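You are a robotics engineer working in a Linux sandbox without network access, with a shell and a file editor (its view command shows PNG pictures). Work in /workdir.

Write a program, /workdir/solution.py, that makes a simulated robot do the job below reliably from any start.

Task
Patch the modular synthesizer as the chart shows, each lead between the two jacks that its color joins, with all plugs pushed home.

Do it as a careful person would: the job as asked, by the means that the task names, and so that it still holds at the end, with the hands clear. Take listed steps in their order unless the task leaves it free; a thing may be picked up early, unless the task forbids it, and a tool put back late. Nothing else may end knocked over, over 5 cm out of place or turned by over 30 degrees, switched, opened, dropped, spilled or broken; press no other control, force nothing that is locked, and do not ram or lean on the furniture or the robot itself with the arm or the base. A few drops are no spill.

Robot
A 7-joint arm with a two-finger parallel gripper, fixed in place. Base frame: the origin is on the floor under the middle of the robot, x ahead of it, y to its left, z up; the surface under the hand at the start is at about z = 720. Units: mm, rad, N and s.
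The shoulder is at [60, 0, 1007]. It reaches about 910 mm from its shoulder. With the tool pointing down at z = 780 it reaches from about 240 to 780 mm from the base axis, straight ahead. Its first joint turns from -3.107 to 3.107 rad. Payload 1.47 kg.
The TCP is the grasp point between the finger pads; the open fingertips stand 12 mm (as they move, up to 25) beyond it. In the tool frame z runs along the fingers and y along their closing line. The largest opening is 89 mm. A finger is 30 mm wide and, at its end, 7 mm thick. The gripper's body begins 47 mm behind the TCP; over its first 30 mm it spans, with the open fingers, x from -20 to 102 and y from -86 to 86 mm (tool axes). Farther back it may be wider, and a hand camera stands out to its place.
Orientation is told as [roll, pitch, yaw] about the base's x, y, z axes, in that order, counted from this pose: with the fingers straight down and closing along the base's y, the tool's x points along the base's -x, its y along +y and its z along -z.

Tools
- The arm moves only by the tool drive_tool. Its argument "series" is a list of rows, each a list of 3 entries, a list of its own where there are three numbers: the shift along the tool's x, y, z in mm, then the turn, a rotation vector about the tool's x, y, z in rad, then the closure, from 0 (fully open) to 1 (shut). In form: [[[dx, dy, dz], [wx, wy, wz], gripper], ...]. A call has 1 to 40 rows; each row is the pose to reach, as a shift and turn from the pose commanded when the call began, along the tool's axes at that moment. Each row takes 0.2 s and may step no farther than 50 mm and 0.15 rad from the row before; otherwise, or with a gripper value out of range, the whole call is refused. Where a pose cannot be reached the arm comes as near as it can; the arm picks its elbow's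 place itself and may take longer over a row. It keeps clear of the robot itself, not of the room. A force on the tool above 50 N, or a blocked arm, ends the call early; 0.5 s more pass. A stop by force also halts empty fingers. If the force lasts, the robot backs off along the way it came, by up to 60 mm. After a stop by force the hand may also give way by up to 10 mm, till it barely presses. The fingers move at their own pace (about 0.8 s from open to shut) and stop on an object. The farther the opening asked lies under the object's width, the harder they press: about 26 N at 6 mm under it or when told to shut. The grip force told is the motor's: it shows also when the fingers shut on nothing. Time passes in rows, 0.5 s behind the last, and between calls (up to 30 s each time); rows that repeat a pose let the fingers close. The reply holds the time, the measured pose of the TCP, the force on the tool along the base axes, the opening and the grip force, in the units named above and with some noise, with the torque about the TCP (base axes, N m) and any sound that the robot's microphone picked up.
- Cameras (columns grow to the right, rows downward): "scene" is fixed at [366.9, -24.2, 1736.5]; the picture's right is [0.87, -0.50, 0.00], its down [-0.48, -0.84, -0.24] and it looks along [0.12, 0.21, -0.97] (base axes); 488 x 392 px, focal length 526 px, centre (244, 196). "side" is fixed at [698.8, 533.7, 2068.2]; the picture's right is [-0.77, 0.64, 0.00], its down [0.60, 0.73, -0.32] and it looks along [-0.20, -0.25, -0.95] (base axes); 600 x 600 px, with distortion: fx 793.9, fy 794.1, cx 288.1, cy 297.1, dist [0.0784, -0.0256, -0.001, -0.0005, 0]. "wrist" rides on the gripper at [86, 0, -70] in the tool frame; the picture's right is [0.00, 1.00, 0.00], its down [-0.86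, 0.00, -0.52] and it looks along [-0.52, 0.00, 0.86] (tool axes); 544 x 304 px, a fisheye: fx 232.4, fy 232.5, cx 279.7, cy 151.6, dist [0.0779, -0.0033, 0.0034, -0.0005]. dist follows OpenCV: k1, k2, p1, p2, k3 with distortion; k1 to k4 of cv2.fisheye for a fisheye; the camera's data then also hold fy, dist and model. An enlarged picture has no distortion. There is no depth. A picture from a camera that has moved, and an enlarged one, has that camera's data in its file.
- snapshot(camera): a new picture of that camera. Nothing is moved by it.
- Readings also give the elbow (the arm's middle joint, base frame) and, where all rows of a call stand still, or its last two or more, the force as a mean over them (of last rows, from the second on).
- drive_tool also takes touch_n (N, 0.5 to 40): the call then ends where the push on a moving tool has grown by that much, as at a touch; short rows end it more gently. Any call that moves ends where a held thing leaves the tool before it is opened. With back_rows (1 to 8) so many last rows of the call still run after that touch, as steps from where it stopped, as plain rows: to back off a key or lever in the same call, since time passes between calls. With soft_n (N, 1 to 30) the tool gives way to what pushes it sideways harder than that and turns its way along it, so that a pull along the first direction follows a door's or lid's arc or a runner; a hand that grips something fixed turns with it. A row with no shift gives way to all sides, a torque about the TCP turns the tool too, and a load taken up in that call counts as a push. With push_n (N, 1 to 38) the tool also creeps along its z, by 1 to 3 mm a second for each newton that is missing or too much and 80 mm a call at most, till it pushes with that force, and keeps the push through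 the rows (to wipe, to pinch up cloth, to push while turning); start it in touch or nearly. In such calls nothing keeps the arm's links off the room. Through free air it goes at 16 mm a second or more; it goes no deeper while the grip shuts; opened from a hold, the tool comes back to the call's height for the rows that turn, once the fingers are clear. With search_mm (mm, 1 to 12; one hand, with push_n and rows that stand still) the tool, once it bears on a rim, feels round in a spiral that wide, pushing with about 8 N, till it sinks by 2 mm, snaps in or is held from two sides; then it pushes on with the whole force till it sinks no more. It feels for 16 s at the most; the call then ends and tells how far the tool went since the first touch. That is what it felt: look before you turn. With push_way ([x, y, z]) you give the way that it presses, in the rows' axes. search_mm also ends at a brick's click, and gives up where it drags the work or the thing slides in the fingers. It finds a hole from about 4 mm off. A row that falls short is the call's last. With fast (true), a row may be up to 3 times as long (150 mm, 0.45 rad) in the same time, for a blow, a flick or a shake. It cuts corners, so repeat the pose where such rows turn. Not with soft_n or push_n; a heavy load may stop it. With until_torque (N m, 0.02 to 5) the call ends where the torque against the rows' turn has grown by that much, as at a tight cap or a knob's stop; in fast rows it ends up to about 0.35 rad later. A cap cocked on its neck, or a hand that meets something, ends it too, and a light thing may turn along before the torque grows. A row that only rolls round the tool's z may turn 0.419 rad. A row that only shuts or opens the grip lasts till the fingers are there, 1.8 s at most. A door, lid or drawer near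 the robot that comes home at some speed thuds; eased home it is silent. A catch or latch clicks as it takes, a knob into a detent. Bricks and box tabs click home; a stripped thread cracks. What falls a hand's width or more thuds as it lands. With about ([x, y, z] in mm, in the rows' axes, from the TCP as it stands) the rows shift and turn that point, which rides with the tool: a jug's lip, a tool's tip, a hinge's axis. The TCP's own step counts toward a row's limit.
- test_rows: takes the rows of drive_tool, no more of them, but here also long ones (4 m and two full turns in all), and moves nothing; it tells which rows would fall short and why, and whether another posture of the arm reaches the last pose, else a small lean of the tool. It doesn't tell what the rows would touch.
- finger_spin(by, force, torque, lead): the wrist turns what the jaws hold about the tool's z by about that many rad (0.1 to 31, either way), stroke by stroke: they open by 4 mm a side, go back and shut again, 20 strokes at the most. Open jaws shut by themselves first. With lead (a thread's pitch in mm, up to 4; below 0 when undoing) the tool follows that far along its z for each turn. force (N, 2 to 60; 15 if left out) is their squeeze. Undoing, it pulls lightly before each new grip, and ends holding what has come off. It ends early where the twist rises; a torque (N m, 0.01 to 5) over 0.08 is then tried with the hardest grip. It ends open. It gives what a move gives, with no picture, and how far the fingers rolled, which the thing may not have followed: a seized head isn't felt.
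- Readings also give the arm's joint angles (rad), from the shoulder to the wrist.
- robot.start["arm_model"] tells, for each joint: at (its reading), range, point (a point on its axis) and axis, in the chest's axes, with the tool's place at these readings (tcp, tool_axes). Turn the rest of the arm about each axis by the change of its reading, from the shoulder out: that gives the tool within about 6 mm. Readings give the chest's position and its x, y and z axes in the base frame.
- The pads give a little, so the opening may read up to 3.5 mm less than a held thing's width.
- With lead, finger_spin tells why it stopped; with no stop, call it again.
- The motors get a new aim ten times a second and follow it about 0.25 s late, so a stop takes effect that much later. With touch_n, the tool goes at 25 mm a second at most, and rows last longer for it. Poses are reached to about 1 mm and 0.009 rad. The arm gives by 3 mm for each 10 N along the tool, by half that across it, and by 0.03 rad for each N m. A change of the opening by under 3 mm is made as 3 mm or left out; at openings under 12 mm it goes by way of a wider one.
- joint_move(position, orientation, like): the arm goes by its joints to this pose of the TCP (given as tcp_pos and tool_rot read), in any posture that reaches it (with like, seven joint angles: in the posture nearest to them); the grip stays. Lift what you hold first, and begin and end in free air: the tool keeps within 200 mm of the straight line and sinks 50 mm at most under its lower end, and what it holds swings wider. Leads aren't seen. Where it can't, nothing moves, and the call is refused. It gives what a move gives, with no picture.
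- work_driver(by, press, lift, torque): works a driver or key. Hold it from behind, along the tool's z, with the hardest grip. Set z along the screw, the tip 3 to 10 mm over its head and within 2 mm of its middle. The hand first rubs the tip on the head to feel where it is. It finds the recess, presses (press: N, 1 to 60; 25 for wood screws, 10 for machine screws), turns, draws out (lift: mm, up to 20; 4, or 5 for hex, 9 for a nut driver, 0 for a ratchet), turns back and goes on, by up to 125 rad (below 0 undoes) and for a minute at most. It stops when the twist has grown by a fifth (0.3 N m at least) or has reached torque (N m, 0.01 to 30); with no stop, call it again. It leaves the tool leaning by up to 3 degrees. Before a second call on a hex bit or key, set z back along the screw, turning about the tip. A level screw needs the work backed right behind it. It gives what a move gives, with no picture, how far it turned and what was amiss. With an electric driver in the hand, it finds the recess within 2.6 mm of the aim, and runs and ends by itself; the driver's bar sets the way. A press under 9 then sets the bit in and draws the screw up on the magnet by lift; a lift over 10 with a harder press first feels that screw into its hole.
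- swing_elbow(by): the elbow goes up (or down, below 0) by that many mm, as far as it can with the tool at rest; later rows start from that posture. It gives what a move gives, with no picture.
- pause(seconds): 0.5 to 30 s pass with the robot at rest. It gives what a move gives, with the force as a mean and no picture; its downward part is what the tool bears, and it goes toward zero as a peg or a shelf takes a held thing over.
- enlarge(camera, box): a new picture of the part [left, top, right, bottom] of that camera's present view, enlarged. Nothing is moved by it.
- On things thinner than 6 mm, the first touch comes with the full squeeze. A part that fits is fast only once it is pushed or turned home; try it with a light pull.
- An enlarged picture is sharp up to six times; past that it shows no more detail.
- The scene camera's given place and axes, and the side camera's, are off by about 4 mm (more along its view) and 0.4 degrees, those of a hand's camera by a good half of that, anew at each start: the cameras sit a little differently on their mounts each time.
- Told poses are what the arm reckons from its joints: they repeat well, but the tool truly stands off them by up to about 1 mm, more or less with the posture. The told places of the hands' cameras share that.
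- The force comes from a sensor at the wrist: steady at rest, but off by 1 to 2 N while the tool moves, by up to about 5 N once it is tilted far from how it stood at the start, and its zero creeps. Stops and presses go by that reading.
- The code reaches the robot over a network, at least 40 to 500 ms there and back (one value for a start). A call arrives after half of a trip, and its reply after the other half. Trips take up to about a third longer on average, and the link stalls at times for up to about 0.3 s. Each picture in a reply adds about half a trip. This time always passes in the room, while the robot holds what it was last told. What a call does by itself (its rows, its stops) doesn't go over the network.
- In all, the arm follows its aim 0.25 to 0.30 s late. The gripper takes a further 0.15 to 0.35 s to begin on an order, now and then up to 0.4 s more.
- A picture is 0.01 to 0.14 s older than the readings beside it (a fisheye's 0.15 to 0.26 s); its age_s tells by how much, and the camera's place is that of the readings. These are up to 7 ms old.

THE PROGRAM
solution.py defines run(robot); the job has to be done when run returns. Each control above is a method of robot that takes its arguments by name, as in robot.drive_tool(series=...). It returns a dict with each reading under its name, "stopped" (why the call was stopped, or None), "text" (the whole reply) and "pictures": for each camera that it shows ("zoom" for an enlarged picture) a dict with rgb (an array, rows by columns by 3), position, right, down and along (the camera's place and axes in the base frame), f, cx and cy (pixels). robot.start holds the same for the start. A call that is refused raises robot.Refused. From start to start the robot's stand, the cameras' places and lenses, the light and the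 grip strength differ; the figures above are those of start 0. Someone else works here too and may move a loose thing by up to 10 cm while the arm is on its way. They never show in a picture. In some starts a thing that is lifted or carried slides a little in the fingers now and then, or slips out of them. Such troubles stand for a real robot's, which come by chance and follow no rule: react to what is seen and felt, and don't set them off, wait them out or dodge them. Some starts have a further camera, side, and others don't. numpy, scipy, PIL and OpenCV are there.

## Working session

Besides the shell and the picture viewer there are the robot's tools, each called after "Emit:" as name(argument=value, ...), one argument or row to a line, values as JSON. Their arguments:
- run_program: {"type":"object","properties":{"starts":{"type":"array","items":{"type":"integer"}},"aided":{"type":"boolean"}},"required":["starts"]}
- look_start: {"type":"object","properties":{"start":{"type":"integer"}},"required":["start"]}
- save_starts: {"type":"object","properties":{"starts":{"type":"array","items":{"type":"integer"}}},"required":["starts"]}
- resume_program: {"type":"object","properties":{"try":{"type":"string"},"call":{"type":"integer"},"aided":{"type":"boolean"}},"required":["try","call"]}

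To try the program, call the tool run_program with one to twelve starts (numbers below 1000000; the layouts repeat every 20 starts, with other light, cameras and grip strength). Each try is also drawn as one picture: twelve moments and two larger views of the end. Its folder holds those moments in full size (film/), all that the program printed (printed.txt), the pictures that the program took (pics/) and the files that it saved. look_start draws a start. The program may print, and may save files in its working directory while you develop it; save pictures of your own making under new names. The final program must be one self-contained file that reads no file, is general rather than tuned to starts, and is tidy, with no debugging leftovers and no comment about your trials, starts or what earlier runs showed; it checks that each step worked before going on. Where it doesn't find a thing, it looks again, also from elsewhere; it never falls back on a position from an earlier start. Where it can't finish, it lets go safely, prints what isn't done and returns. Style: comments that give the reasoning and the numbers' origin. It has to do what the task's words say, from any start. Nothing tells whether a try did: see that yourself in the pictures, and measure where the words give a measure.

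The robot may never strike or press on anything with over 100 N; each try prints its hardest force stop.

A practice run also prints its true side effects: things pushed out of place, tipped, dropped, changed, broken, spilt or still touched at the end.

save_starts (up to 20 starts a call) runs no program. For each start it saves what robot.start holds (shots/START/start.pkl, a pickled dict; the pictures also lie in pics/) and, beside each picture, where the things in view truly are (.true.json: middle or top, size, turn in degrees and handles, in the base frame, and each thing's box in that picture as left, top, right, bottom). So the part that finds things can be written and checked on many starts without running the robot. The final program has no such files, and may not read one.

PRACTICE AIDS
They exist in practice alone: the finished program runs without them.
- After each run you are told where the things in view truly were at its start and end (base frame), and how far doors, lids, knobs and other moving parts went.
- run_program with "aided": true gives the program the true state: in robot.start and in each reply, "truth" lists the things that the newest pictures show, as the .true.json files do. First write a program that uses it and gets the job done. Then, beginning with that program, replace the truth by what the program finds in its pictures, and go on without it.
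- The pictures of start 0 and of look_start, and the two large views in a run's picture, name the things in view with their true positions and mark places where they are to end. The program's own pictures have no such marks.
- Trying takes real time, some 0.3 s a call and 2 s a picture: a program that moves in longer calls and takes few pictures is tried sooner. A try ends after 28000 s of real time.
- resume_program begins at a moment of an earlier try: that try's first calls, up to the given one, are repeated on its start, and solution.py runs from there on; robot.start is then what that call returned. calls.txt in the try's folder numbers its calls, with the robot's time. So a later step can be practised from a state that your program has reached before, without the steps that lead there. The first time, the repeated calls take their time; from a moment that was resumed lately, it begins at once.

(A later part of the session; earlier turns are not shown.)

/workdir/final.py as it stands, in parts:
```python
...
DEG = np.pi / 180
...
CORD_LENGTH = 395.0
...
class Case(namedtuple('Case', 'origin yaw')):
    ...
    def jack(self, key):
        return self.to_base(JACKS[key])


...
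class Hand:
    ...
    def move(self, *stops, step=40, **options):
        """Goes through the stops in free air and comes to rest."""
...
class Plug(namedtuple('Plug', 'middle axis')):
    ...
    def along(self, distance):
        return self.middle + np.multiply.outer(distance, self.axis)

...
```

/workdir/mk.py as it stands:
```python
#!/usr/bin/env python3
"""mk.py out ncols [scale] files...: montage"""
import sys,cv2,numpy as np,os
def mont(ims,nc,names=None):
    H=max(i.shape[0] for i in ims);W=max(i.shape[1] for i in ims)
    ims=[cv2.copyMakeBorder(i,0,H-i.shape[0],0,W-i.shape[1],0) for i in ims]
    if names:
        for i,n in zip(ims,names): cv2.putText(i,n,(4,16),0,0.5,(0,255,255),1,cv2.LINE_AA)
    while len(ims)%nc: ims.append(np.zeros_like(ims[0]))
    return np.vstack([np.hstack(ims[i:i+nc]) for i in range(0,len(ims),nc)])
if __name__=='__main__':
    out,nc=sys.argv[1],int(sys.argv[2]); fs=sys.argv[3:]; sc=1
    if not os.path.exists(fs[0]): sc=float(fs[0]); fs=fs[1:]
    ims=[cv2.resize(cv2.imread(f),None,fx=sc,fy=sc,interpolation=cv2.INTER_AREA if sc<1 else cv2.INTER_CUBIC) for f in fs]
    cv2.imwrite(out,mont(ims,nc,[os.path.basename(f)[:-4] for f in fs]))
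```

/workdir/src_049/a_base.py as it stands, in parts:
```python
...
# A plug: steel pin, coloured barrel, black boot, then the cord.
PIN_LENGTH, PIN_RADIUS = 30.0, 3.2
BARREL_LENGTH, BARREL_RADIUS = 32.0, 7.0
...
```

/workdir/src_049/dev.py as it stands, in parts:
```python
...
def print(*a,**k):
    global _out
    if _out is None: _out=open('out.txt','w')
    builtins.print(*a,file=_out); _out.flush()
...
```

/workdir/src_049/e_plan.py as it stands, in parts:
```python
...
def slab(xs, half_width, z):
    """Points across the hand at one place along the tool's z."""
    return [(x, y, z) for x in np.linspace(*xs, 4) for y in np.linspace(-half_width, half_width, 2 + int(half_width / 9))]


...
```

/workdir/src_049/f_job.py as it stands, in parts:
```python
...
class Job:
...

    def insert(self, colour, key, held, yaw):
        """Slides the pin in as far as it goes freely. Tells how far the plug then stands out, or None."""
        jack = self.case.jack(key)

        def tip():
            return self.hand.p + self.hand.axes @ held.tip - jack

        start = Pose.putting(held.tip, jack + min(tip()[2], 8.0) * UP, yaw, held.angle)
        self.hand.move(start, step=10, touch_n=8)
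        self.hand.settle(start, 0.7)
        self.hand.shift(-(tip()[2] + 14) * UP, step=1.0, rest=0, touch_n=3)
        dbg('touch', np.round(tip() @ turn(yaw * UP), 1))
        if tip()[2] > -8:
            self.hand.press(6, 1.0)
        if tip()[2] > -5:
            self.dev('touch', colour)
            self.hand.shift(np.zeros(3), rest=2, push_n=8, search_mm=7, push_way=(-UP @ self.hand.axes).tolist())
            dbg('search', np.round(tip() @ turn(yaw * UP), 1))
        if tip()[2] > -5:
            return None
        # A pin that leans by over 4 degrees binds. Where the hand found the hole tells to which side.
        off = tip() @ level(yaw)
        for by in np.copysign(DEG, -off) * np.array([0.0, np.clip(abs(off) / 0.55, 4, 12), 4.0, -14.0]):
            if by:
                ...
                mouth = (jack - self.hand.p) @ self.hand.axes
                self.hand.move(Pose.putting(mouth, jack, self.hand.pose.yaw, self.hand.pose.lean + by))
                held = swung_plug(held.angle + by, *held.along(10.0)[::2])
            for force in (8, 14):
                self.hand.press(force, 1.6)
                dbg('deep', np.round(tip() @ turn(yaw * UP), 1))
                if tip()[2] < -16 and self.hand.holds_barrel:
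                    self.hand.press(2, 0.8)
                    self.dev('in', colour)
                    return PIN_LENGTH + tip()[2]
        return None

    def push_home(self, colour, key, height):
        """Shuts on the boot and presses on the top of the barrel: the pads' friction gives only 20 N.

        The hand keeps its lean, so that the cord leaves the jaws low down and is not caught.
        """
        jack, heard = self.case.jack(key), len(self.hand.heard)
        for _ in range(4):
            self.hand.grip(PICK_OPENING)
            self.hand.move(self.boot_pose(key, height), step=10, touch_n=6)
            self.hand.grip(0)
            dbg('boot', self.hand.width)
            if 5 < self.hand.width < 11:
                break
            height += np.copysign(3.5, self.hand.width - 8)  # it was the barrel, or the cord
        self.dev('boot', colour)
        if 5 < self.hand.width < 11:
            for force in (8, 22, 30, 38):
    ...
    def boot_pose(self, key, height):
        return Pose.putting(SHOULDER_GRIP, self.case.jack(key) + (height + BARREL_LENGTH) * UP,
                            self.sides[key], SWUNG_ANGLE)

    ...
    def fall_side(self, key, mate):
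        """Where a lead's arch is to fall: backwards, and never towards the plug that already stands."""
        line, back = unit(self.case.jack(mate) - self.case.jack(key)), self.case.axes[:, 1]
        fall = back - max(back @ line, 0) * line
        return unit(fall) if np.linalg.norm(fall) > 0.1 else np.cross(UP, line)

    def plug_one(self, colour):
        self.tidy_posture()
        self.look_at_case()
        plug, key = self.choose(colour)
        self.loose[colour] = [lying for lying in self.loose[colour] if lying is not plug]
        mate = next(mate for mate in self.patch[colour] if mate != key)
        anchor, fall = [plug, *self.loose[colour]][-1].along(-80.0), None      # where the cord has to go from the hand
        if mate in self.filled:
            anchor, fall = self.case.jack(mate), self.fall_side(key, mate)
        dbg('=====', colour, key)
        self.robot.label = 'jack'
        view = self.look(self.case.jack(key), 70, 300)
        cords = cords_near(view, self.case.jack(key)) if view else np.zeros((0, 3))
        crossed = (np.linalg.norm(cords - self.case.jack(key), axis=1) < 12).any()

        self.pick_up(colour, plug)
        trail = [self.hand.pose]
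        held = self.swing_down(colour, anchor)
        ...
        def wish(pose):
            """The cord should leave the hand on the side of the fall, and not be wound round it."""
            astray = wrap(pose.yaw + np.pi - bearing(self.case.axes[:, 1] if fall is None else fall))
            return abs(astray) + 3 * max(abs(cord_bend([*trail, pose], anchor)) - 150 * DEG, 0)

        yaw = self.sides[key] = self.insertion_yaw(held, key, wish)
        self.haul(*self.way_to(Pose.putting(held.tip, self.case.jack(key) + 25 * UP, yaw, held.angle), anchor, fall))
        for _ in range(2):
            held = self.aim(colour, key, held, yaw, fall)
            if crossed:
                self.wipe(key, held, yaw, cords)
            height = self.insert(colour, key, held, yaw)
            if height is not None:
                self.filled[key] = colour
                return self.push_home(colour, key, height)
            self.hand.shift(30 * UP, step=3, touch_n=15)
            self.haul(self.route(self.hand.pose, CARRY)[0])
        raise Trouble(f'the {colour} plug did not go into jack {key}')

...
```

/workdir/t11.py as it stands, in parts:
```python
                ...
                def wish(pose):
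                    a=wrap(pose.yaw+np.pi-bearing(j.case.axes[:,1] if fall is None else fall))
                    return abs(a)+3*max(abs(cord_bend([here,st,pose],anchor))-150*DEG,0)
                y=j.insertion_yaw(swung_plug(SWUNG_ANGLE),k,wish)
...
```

```bash
cd /workdir; cat dl.py; python3 t11.py; for s in 32 33 34 35 36 37 38 39 40 41 42 43; do echo -n "$s: "; grep -E '^(=====|yaw)' runs/049_start$s/out.txt | sed -e 's/===== //' -e 's/yaw //' -e 's/, //' | tr '\n' ' '; echo; done
```

```text
import glob,pickle,sys
for f in sorted(glob.glob('/workdir/src/[a-z]_*.py')): exec(compile(open(f).read(),f,'exec'))
from mk import mont
def pics(run):
    log=pickle.load(open(rdir(run)+'/log.pkl','rb'))
    return [dict(list(l[3].values())[0],n=l[0],reading=l[4]) for l in log]
def show(ims,nc,sc=1,names=None,out='/workdir/v/a.png'):
    ims=[np.clip(i,0,255).astype(np.uint8) for i in ims]
    ims=[(np.dstack([i]*3) if i.ndim==2 else i[...,::-1]).copy() for i in ims]
    ims=[cv2.resize(i,None,fx=sc,fy=sc,interpolation=cv2.INTER_AREA if sc<1 else cv2.INTER_CUBIC) for i in ims]
    cv2.imwrite(out,mont(ims,nc,[str(n) for n in (names or range(len(ims)))]))
np.set_printoptions(precision=2,suppress=True,linewidth=200)

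def load(run):
    d=rdir(run)
    c,m=pickle.load(open(d+'/cal.pkl','rb'))
    P=pics(run)
    g=white_balance([View(p,m,1.0,25) for p in P[:5]],Case(*c))
    return Case(*c),[View(p,m,g,p['reading']['grip_width']) for p in P]
def tool(v):
    r=v.picture['reading']; return np.array(r['tcp_pos']),Rotation.from_euler('xyz',r['tool_rot']).as_matrix()@TOOL_AT_ZERO

def rdir(run): return sorted(glob.glob(f'/workdir/runs/{run}*'),key=len)[0]
(488, 276) r11 250(-117) 260(75) | y21 -90(96) -70(85) -70(85) | g31 240(-127) 250(46) 250(46) | w30 -90(-149) -90(-126) -90(-126) -90(-126) | b20 -90(87) -90(-87)
(417, 417) r11 260(-107) 270(85) | y21 -70(116) -60(95) -60(95) | g31 250(-117) 270(65) 270(65) | w30 -80(-138) -80(-116) -80(-116) -80(-116) | b20 -70(107) -80(-77)
(523, 452) r11 260(-107) 260(75) | y21 -70(116) -60(95) -60(95) | g31 250(-117) 260(55) 260(55) | w30 -80(-138) -80(-116) -80(-116) -80(-116) | b20 -70(107) -80(-77)
(453, 311) r11 250(-117) 260(75) | y21 -80(106) -70(85) -70(85) | g31 240(-127) 250(46) 250(46) | w30 -90(-149) -90(-126) -90(-126) -90(-126) | b20 -80(97) -90(-87)
(559, 276) r11 240(-127) 250(65) | y21 -90(96) -70(85) -70(85) | g31 210(-157) 240(36) 240(36) | w30 -90(-149) -90(-126) -90(-126) -90(-126) | b20 -90(87) -90(-87)
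(523, 382) r11 250(-117) 260(75) | y21 -80(106) -70(85) -70(85) | g31 240(-127) 250(46) 250(46) | w30 -90(-149) -90(-126) -90(-126) -90(-126) | b20 -80(97) -90(-87)
32: red (11) 260 red (01) 260 yellow (21) -70 yellow (00) -60 green (31) 250 green (10) 260 white (30) -80 white (41) -80 blue (20) -70 blue (40) -90 
33: red (11) 250 red (01) 260 yellow (21) -80 yellow (00) -70 green (31) 240 green (10) 250 white (30) -90 white (41) -90 blue (20) -80 blue (40) -90 
34: red (11) 240 red (01) 250 yellow (21) -90 yellow (00) -70 green (31) 230 green (10) 240 white (30) -90 white (41) -90 blue (20) -90 blue (40) -90 
35: red (11) 250 red (01) 260 yellow (21) -80 yellow (00) -70 green (31) 240 green (10) 250 white (30) -90 white (41) -90 blue (20) -80 blue (40) -90 
36: red (11) 240 red (01) 250 yellow (21) -90 yellow (00) -70 green (31) 220 green (10) 240 white (30) -90 white (41) -90 blue (20) -90 blue (40) -90 
37: red (11) 250 red (01) 260 yellow (21) -80 yellow (00) -70 green (31) 240 green (10) 250 white (30) -80 white (41) -90 blue (20) -80 blue (40) -90 
38: red (11) 250 red (01) 260 yellow (21) -80 yellow (00) -70 green (31) 240 green (10) 250 white (30) -80 white (41) -90 blue (20) -80 blue (40) -90 
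39: red (11) 250 red (01) 260 yellow (21) -80 yellow (00) -70 green (31) 240 green (10) 250 white (30) -90 white (41) -90 blue (20) -80 blue (40) -90 
40: red (11) 250 red (01) 260 yellow (21) -90 yellow (00) -70 green (31) 240 green (10) 250 white (30) -90 white (41) -90 blue (20) -90 blue (40) -90 
41: red (11) 260 red (01) 270 yellow (21) -70 yellow (00) -60 green (31) 250 green (10) 270 white (30) -80 white (41) -80 blue (20) -70 blue (40) -80 
42: red (11) 260 red (01) 260 yellow (21) -70 yellow (00) -60 green (31) 250 green (10) 260 white (30) -80 white (41) -80 blue (20) -70 blue (40) -80 
43: red (11) 250 red (01) 260 yellow (21) -80 yellow (00) -70 green (31) 240 green (10) 250 white (30) -90 white (41) -90 blue (20) -80 blue (40) -90 
```

```bash
cd /workdir; grep -n -B12 -A3 '^Trying' runs/049_start36/out.txt | cut -c1-260 | head -60
```

```text
270-   #205 drive n=10 {'touch_n': 4} t=473.2 p=[-113.8  -41.4   72.6] F=[ 0.5 -0.2 -0.6] w=13.6 q=[ 0.7  0.1 -0.   2.4  0.7  0.3  2.1]  
271-   #206 enlarge pic39 look_at_held
272-seen (0.4,14.3) 27.3
273-   #207 drive n=3 {'touch_n': 8} t=475.1 p=[-114.1  -41.6   56.9] F=[ 0.7  0.  -0.8] w=13.6 q=[0.7 0.2 0.  2.4 0.9 0.2 1.9]  
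274-   #208 shift n=22 {'touch_n': 3} t=478.4 p=[-115.   -41.3   46.2] F=[ 0.6  0.3 -0.8] w=13.6 q=[0.7 0.2 0.1 2.4 1.  0.2 1.8]  stopped in row 13: the force on the tool changed by as much as was ask
275-touch [-0.9 -0.7 -2.7]
276-   #209 shift n=6 {'push_n': 6, 'soft_n': 1, 'push_way': [0.4600042633205407, 0.0026637461239528704, 0.8879127109032248]} t=480.3 p=[-115.3  -41.3   35.8] F=[-0.9  0.8  1.7] w=13.6 q=[0.7 0.2 0.1 2.4 1.  0.2 1.8]  
277-   #210 shift n=9 {'push_n': 8, 'soft_n': 1, 'push_way': [0.46177917554148284, 0.0, 0.8869949227792842]} t=482.9 p=[-115.5  -41.7   30.2] F=[-0.8 -0.6  5.2] w=13.6 q=[0.6 0.2 0.1 2.4 1.1 0.2 1.7]  
278-deep [ -1.1  -1.3 -18.6]
279-   #211 shift n=5 {'push_n': 2, 'soft_n': 1, 'push_way': [0.46797677575091523, 0.004418685407066747, 0.8837297169254016]} t=484.6 p=[-115.5  -41.7   30.2] F=[1.6 0.5 2.6] w=13.6 q=[0.6 0.2 0.1 2.4 1.1 0.2 1.7]  
280-   #212 shift n=3  t=486.3 p=[-116.4  -43.    28.8] F=[ 1.  -0.2  0.1] w=25.6 q=[0.7 0.2 0.1 2.4 1.1 0.2 1.7]  
281-   #213 drive n=5 {'touch_n': 6} t=487.4 p=[-116.3  -43.1   28.9] F=[ 0.8 -0.7 -0.4] w=25.2 q=[0.7 0.2 0.1 2.4 1.1 0.2 1.7]  stopped in row 1: the force on the tool changed by as much as was aske
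282:Trying again: a move was stopped in row 1: the force on the tool changed by as much as was asked.
283-   #214 shift n=3  t=488.7 p=[-116.4  -43.1   28.9] F=[ 1.  -0.9 -0.3] w=25.2 q=[0.7 0.2 0.1 2.4 1.1 0.2 1.7]  
284-   #215 drive n=14 {'touch_n': 3} t=494.4 p=[-116.2  -43.5  149.7] F=[ 0.9 -0.3 -0.5] w=25.2 q=[ 0.7 -0.1 -0.   2.4  0.5  0.4  2.2]  
285-   #216 drive n=3  t=495.8 p=[-115.9  -43.7  200.2] F=[ 1.  -0.2 -0.6] w=25.2 q=[ 0.7 -0.1 -0.   2.3  0.4  0.6  2.3]  
--
512-push 8 11.4 
513-   #390 shift n=11 {'push_n': 22, 'soft_n': 1, 'push_way': [0.4573384471789555, -0.006224998213586158, 0.8892709340404548]} t=881.5 p=[ 57.8 -56.5  54.3] F=[-1.2 -1.2 17. ] w=7.2 q=[0.3 0.2 0.1 2.3 1.1 0.2 1.7]  
514-push 22 2.5 
515-   #391 shift n=11 {'push_n': 30, 'soft_n': 1, 'push_way': [0.5115605558584817, -0.0017184933090152454, 0.8592455088451193]} t=884.5 p=[ 58.5 -58.9  50.3] F=[-1.4 -1.9 27.6] w=7.2 q=[0.2 0.3 0.2 2.3 1.6 0.2 1.2]  
516-push 30 1.4 
517-   #392 shift n=11 {'push_n': 38, 'soft_n': 1, 'push_way': [0.6194171027783333, 0.0047103441541211655, 0.7850479383092763]} t=887.4 p=[ 58.4 -61.9  45.7] F=[-1.6 -2.6 35.6] w=7.2 q=[0.2 0.3 0.2 2.3 2.  0.3 0.8]  
518-push 38 0.3 
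519-   #393 shift n=9 {'push_n': 2, 'soft_n': 1, 'push_way': [0.7242871743701425, 0.0, 0.6894984329517468]} t=890.0 p=[ 57.7 -63.3  45.6] F=[5.  0.5 7.2] w=6.8 q=[0.2 0.3 0.2 2.3 2.  0.3 0.8]  
520-   #394 shift n=3  t=891.7 p=[ 56.3 -64.4  43.7] F=[ 1.9  0.2 -0.2] w=24.8 q=[0.2 0.3 0.2 2.3 2.  0.3 0.8]  
521-   #395 shift n=13 {'touch_n': 3} t=895.0 p=[  57.7 -107.8   85.8] F=[ 1.3  0.  -0.7] w=24.8 q=[0.1 0.  0.2 2.5 1.8 0.4 1. ]  
522-   #396 enlarge pic69 _dev
523-   #397 drive n=8 {'touch_n': 3} t=898.8 p=[  57.4 -108.1  149. ] F=[ 1.3 -0.2 -0.9] w=24.8 q=[ 0.1 -0.1  0.2  2.5  1.5  0.4  1.3]  
524:Trying again: the white plug did not snap into jack (3, 0).
525-   #398 shift n=3  t=900.1 p=[  57.4 -107.9  148.9] F=[ 1.3 -0.1 -0.9] w=24.8 q=[ 0.1 -0.1  0.2  2.5  1.5  0.4  1.3]  
526-   #399 drive n=3  t=901.4 p=[  57.7 -108.3  201. ] F=[ 0.9  0.  -0.9] w=24.8 q=[ 0.1 -0.3  0.2  2.5  1.2  0.4  1.6]  
527-   #400 tidy_posture n=0  t=904.1 p=[  -0.3 -120.3  220.3] F=[ 1.2  0.2 -0.6] w=24.8 q=[ 0.3 -0.1  0.1  2.   0.   1.2 -0. ]  
--
556-push 8 4.3 
557-   #426 shift n=11 {'push_n': 22, 'soft_n': 1, 'push_way': [0.4555589482448431, -0.0017804100517052057, 0.8902038389122463]} t=955.8 p=[ 58.4 -56.1  56. ] F=[-1.4 -0.7 19.9] w=6.8 q=[0.1 0.3 0.3 2.3 1.  0.2 1.8]  
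558-push 22 4.3 
559-   #427 shift n=11 {'push_n': 30, 'soft_n': 1, 'push_way': [0.5175627041472342, 0.009411908283934706, 0.8555935152034858]} t=958.7 p=[ 58.3 -57.2  52.5] F=[-0.8 -1.2 28.2] w=7.2 q=[-0.1  0.3  0.6  2.3  1.5  0.1  1.2]  
560-push 30 3.4 
561-   #428 shift n=11 {'push_n': 38, 'soft_n': 1, 'push_way': [0.6139065375148653, 0.005525605912220871, 0.7893593800518316]} t=961.6 p=[ 57.7 -60.3  47.9] F=[-1.1 -2.3 36.1] w=7.2 q=[-0.1  0.3  0.5  2.3  2.   0.2  0.7]  
562-push 38 2.2 
563-   #429 shift n=9 {'push_n': 2, 'soft_n': 1, 'push_way': [0.7152627458066722, 0.009783659342148004, 0.6987871524799071]} t=964.1 p=[ 57.5 -61.8  47.8] F=[5.  0.7 6.6] w=6.8 q=[-0.1  0.3  0.5  2.3  2.   0.2  0.7]  
564-   #430 shift n=3  t=966.1 p=[ 56.2 -63.1  44.7] F=[1.8 0.1 0.1] w=24.8 q=[-0.1  0.3  0.5  2.3  2.   0.2  0.7]  
565-   #431 shift n=13 {'touch_n': 3} t=969.4 p=[  56.8 -105.9   87.4] F=[ 1.5  0.1 -0.7] w=24.8 q=[-0.2  0.   0.5  2.4  1.8  0.3  1. ]  
566-   #432 enlarge pic75 _dev
567-   #433 drive n=8 {'touch_n': 3} t=973.1 p=[  56.1 -106.   149.2] F=[ 1.   0.2 -0.8] w=24.8 q=[-0.2 -0.1  0.5  2.5  1.5  0.4  1.3]  
568:Trying again: the white plug did not snap into jack (3, 0).
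569-   #434 shift n=3  t=974.4 p=[  56.1 -106.   149.4] F=[ 1.   0.2 -0.8] w=24.8 q=[-0.2 -0.1  0.5  2.5  1.5  0.4  1.3]  
570-   #435 drive n=3  t=975.7 p=[  56.8 -106.7  199.9] F=[ 1.   0.2 -1. ] w=24.8 q=[-0.2 -0.3  0.5  2.5  1.3  0.5  1.6]  
571-   #436 tidy_posture n=0  t=978.4 p=[  -0.2 -119.9  219.8] F=[ 0.7  0.7 -0.8] w=24.8 q=[ 0.3 -0.1  0.1  2.   0.   1.2 -0. ]  
```

```bash
cd /workdir; python3 - <<'EOF'
import re
def sub(f,a,b):
    s=open(f).read(); assert s.count(a)==1,(a,s.count(a)); open(f,'w').write(s.replace(a,b))
f='src/f_job.py'
sub(f,'''        anchor, fall = [plug, *self.loose[colour]][-1].along(-80.0), None      # where the cord has to go from the hand
        if mate in self.filled:
            anchor, fall = self.case.jack(mate), self.fall_side(key, mate)
''','''        other = [plug, *self.loose[colour]][-1]
        anchor, fall, most_bend = other.along(-80.0), None, 150 * DEG      # the cord goes from the hand to the anchor
        if mate in self.filled:
            anchor, fall = self.case.jack(mate), self.fall_side(key, mate)
        elif np.linalg.norm(other.middle - self.case.jack(key)) < 0.6 * CORD_LENGTH:
            most_bend = 90 * DEG     # a slack cord that is bent farther back swings under the pin
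''')
sub(f,'''anchor)) - 150 * DEG, 0)''','''anchor)) - most_bend, 0)''')
sub(f,'''            self.hand.move(self.boot_pose(key, height), step=10, touch_n=6)''','''            self.hand.move(self.boot_pose(key, height), step=10, insist=True, touch_n=6)''')
sub('src/e_plan.py','''    return [(x, y, z) for x in np.linspace(*xs, 4) for y in np.linspace(-half_width, half_width, 2 + int(half_width / 9))]
''','''    ys = np.linspace(-half_width, half_width, 2 + int(half_width / 9))
    return [(x, y, z) for x in np.linspace(*xs, 4) for y in ys]
''')
sub('t11.py','-150*DEG,0)','-(90 if n==0 and np.linalg.norm(pl[1].middle-j.case.jack(k))<0.6*CORD_LENGTH else 150)*DEG,0)')
EOF
python3 t11.py; python3 fin.py; python3 -m pyflakes final.py 2>&1 | head; grep -n "dbg\|label\|\.dev\|robot.job" final.py
```

```text
(488, 276) r11 250(-117) 260(75) | y21 -90(96) -70(85) -70(85) | g31 240(-127) 250(46) 250(46) | w30 -30(-87) -90(-126) -90(-126) -90(-126) | b20 -90(87) -90(-87)
(417, 417) r11 260(-107) 270(85) | y21 -70(116) -60(95) -60(95) | g31 250(-117) 270(65) 270(65) | w30 -30(-87) -80(-116) -80(-116) -80(-116) | b20 -70(107) -80(-77)
(523, 452) r11 260(-107) 260(75) | y21 -70(116) -60(95) -60(95) | g31 250(-117) 260(55) 260(55) | w30 -30(-87) -80(-116) -80(-116) -80(-116) | b20 -70(107) -80(-77)
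(453, 311) r11 250(-117) 260(75) | y21 -80(106) -70(85) -70(85) | g31 240(-127) 250(46) 250(46) | w30 -30(-87) -90(-126) -90(-126) -90(-126) | b20 -80(97) -90(-87)
(559, 276) r11 240(-127) 250(65) | y21 -90(96) -70(85) -70(85) | g31 210(-157) 240(36) 240(36) | w30 -30(-87) -90(-126) -90(-126) -90(-126) | b20 -90(87) -90(-87)
(523, 382) r11 250(-117) 260(75) | y21 -80(106) -70(85) -70(85) | g31 240(-127) 250(46) 250(46) | w30 -30(-87) -90(-126) -90(-126) -90(-126) | b20 -80(97) -90(-87)
1429 lines; long: []
python3.13: No module named pyflakes
787:    count, labels, stats, _ = cv2.connectedComponentsWithStats(cv2.morphologyEx(mask, cv2.MORPH_OPEN, sheet.disc(3)))
788:    large = [label for label in range(1, count) if stats[label, cv2.CC_STAT_AREA] * sheet.cell ** 2 > 45]
789:    return sheet.points[np.isin(labels, large)]
```

```bash
cd /workdir; cat > lint.py <<'EOF'
import ast,collections,re
src=open('/workdir/final.py').read(); t=ast.parse(src)
words=collections.Counter(re.findall(r'[A-Za-z_]\w*',src))
for n in ast.walk(t):
    if isinstance(n,(ast.FunctionDef,ast.ClassDef)) and words[n.name]<2: print('unused def',n.name)
    if isinstance(n,(ast.Import,ast.ImportFrom)):
        for a in n.names:
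            if words[(a.asname or a.name)]<2: print('unused import',a.name)
for n in t.body:
    if isinstance(n,ast.Assign):
        for x in ast.walk(n.targets[0]):
            if isinstance(x,ast.Name) and words[x.id]<2: print('unused const',x.id)
for f in ast.walk(t):
    if isinstance(f,ast.FunctionDef):
        loads={x.id for x in ast.walk(f) if isinstance(x,ast.Name) and isinstance(x.ctx,ast.Load)}
        for a in f.args.args:
            if a.arg not in loads and a.arg!='self': print('unused arg',f.name,a.arg)
        for x in ast.walk(f):
            if isinstance(x,ast.Name) and isinstance(x.ctx,ast.Store) and x.id not in loads and x.id!='_': print('unused local',f.name,x.id)
EOF
python3 lint.py
```

```text
unused const PIN_RADIUS
unused arg insert colour
```

```bash
cd /workdir; python3 - <<'EOF'
def sub(f,a,b):
    s=open(f).read(); assert s.count(a)==1,(a,s.count(a)); open(f,'w').write(s.replace(a,b))
sub('src/a_base.py','PIN_LENGTH, PIN_RADIUS = 30.0, 3.2','PIN_LENGTH = 30.0')
f='src/f_job.py'
sub(f,'def insert(self, colour, key, held, yaw):','def insert(self, key, held, yaw):')
sub(f,'self.insert(colour, key, held, yaw)','self.insert(key, held, yaw)')
sub(f,"self.dev('touch', colour)","self.dev('touch', '')")
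sub(f,"self.dev('in', colour)","self.dev('in', '')")
EOF
python3 fin.py; python3 lint.py; cp final.py solution.py; cp -r src src_050; cp final.py final_050.py
```

```text
1429 lines; long: []
```

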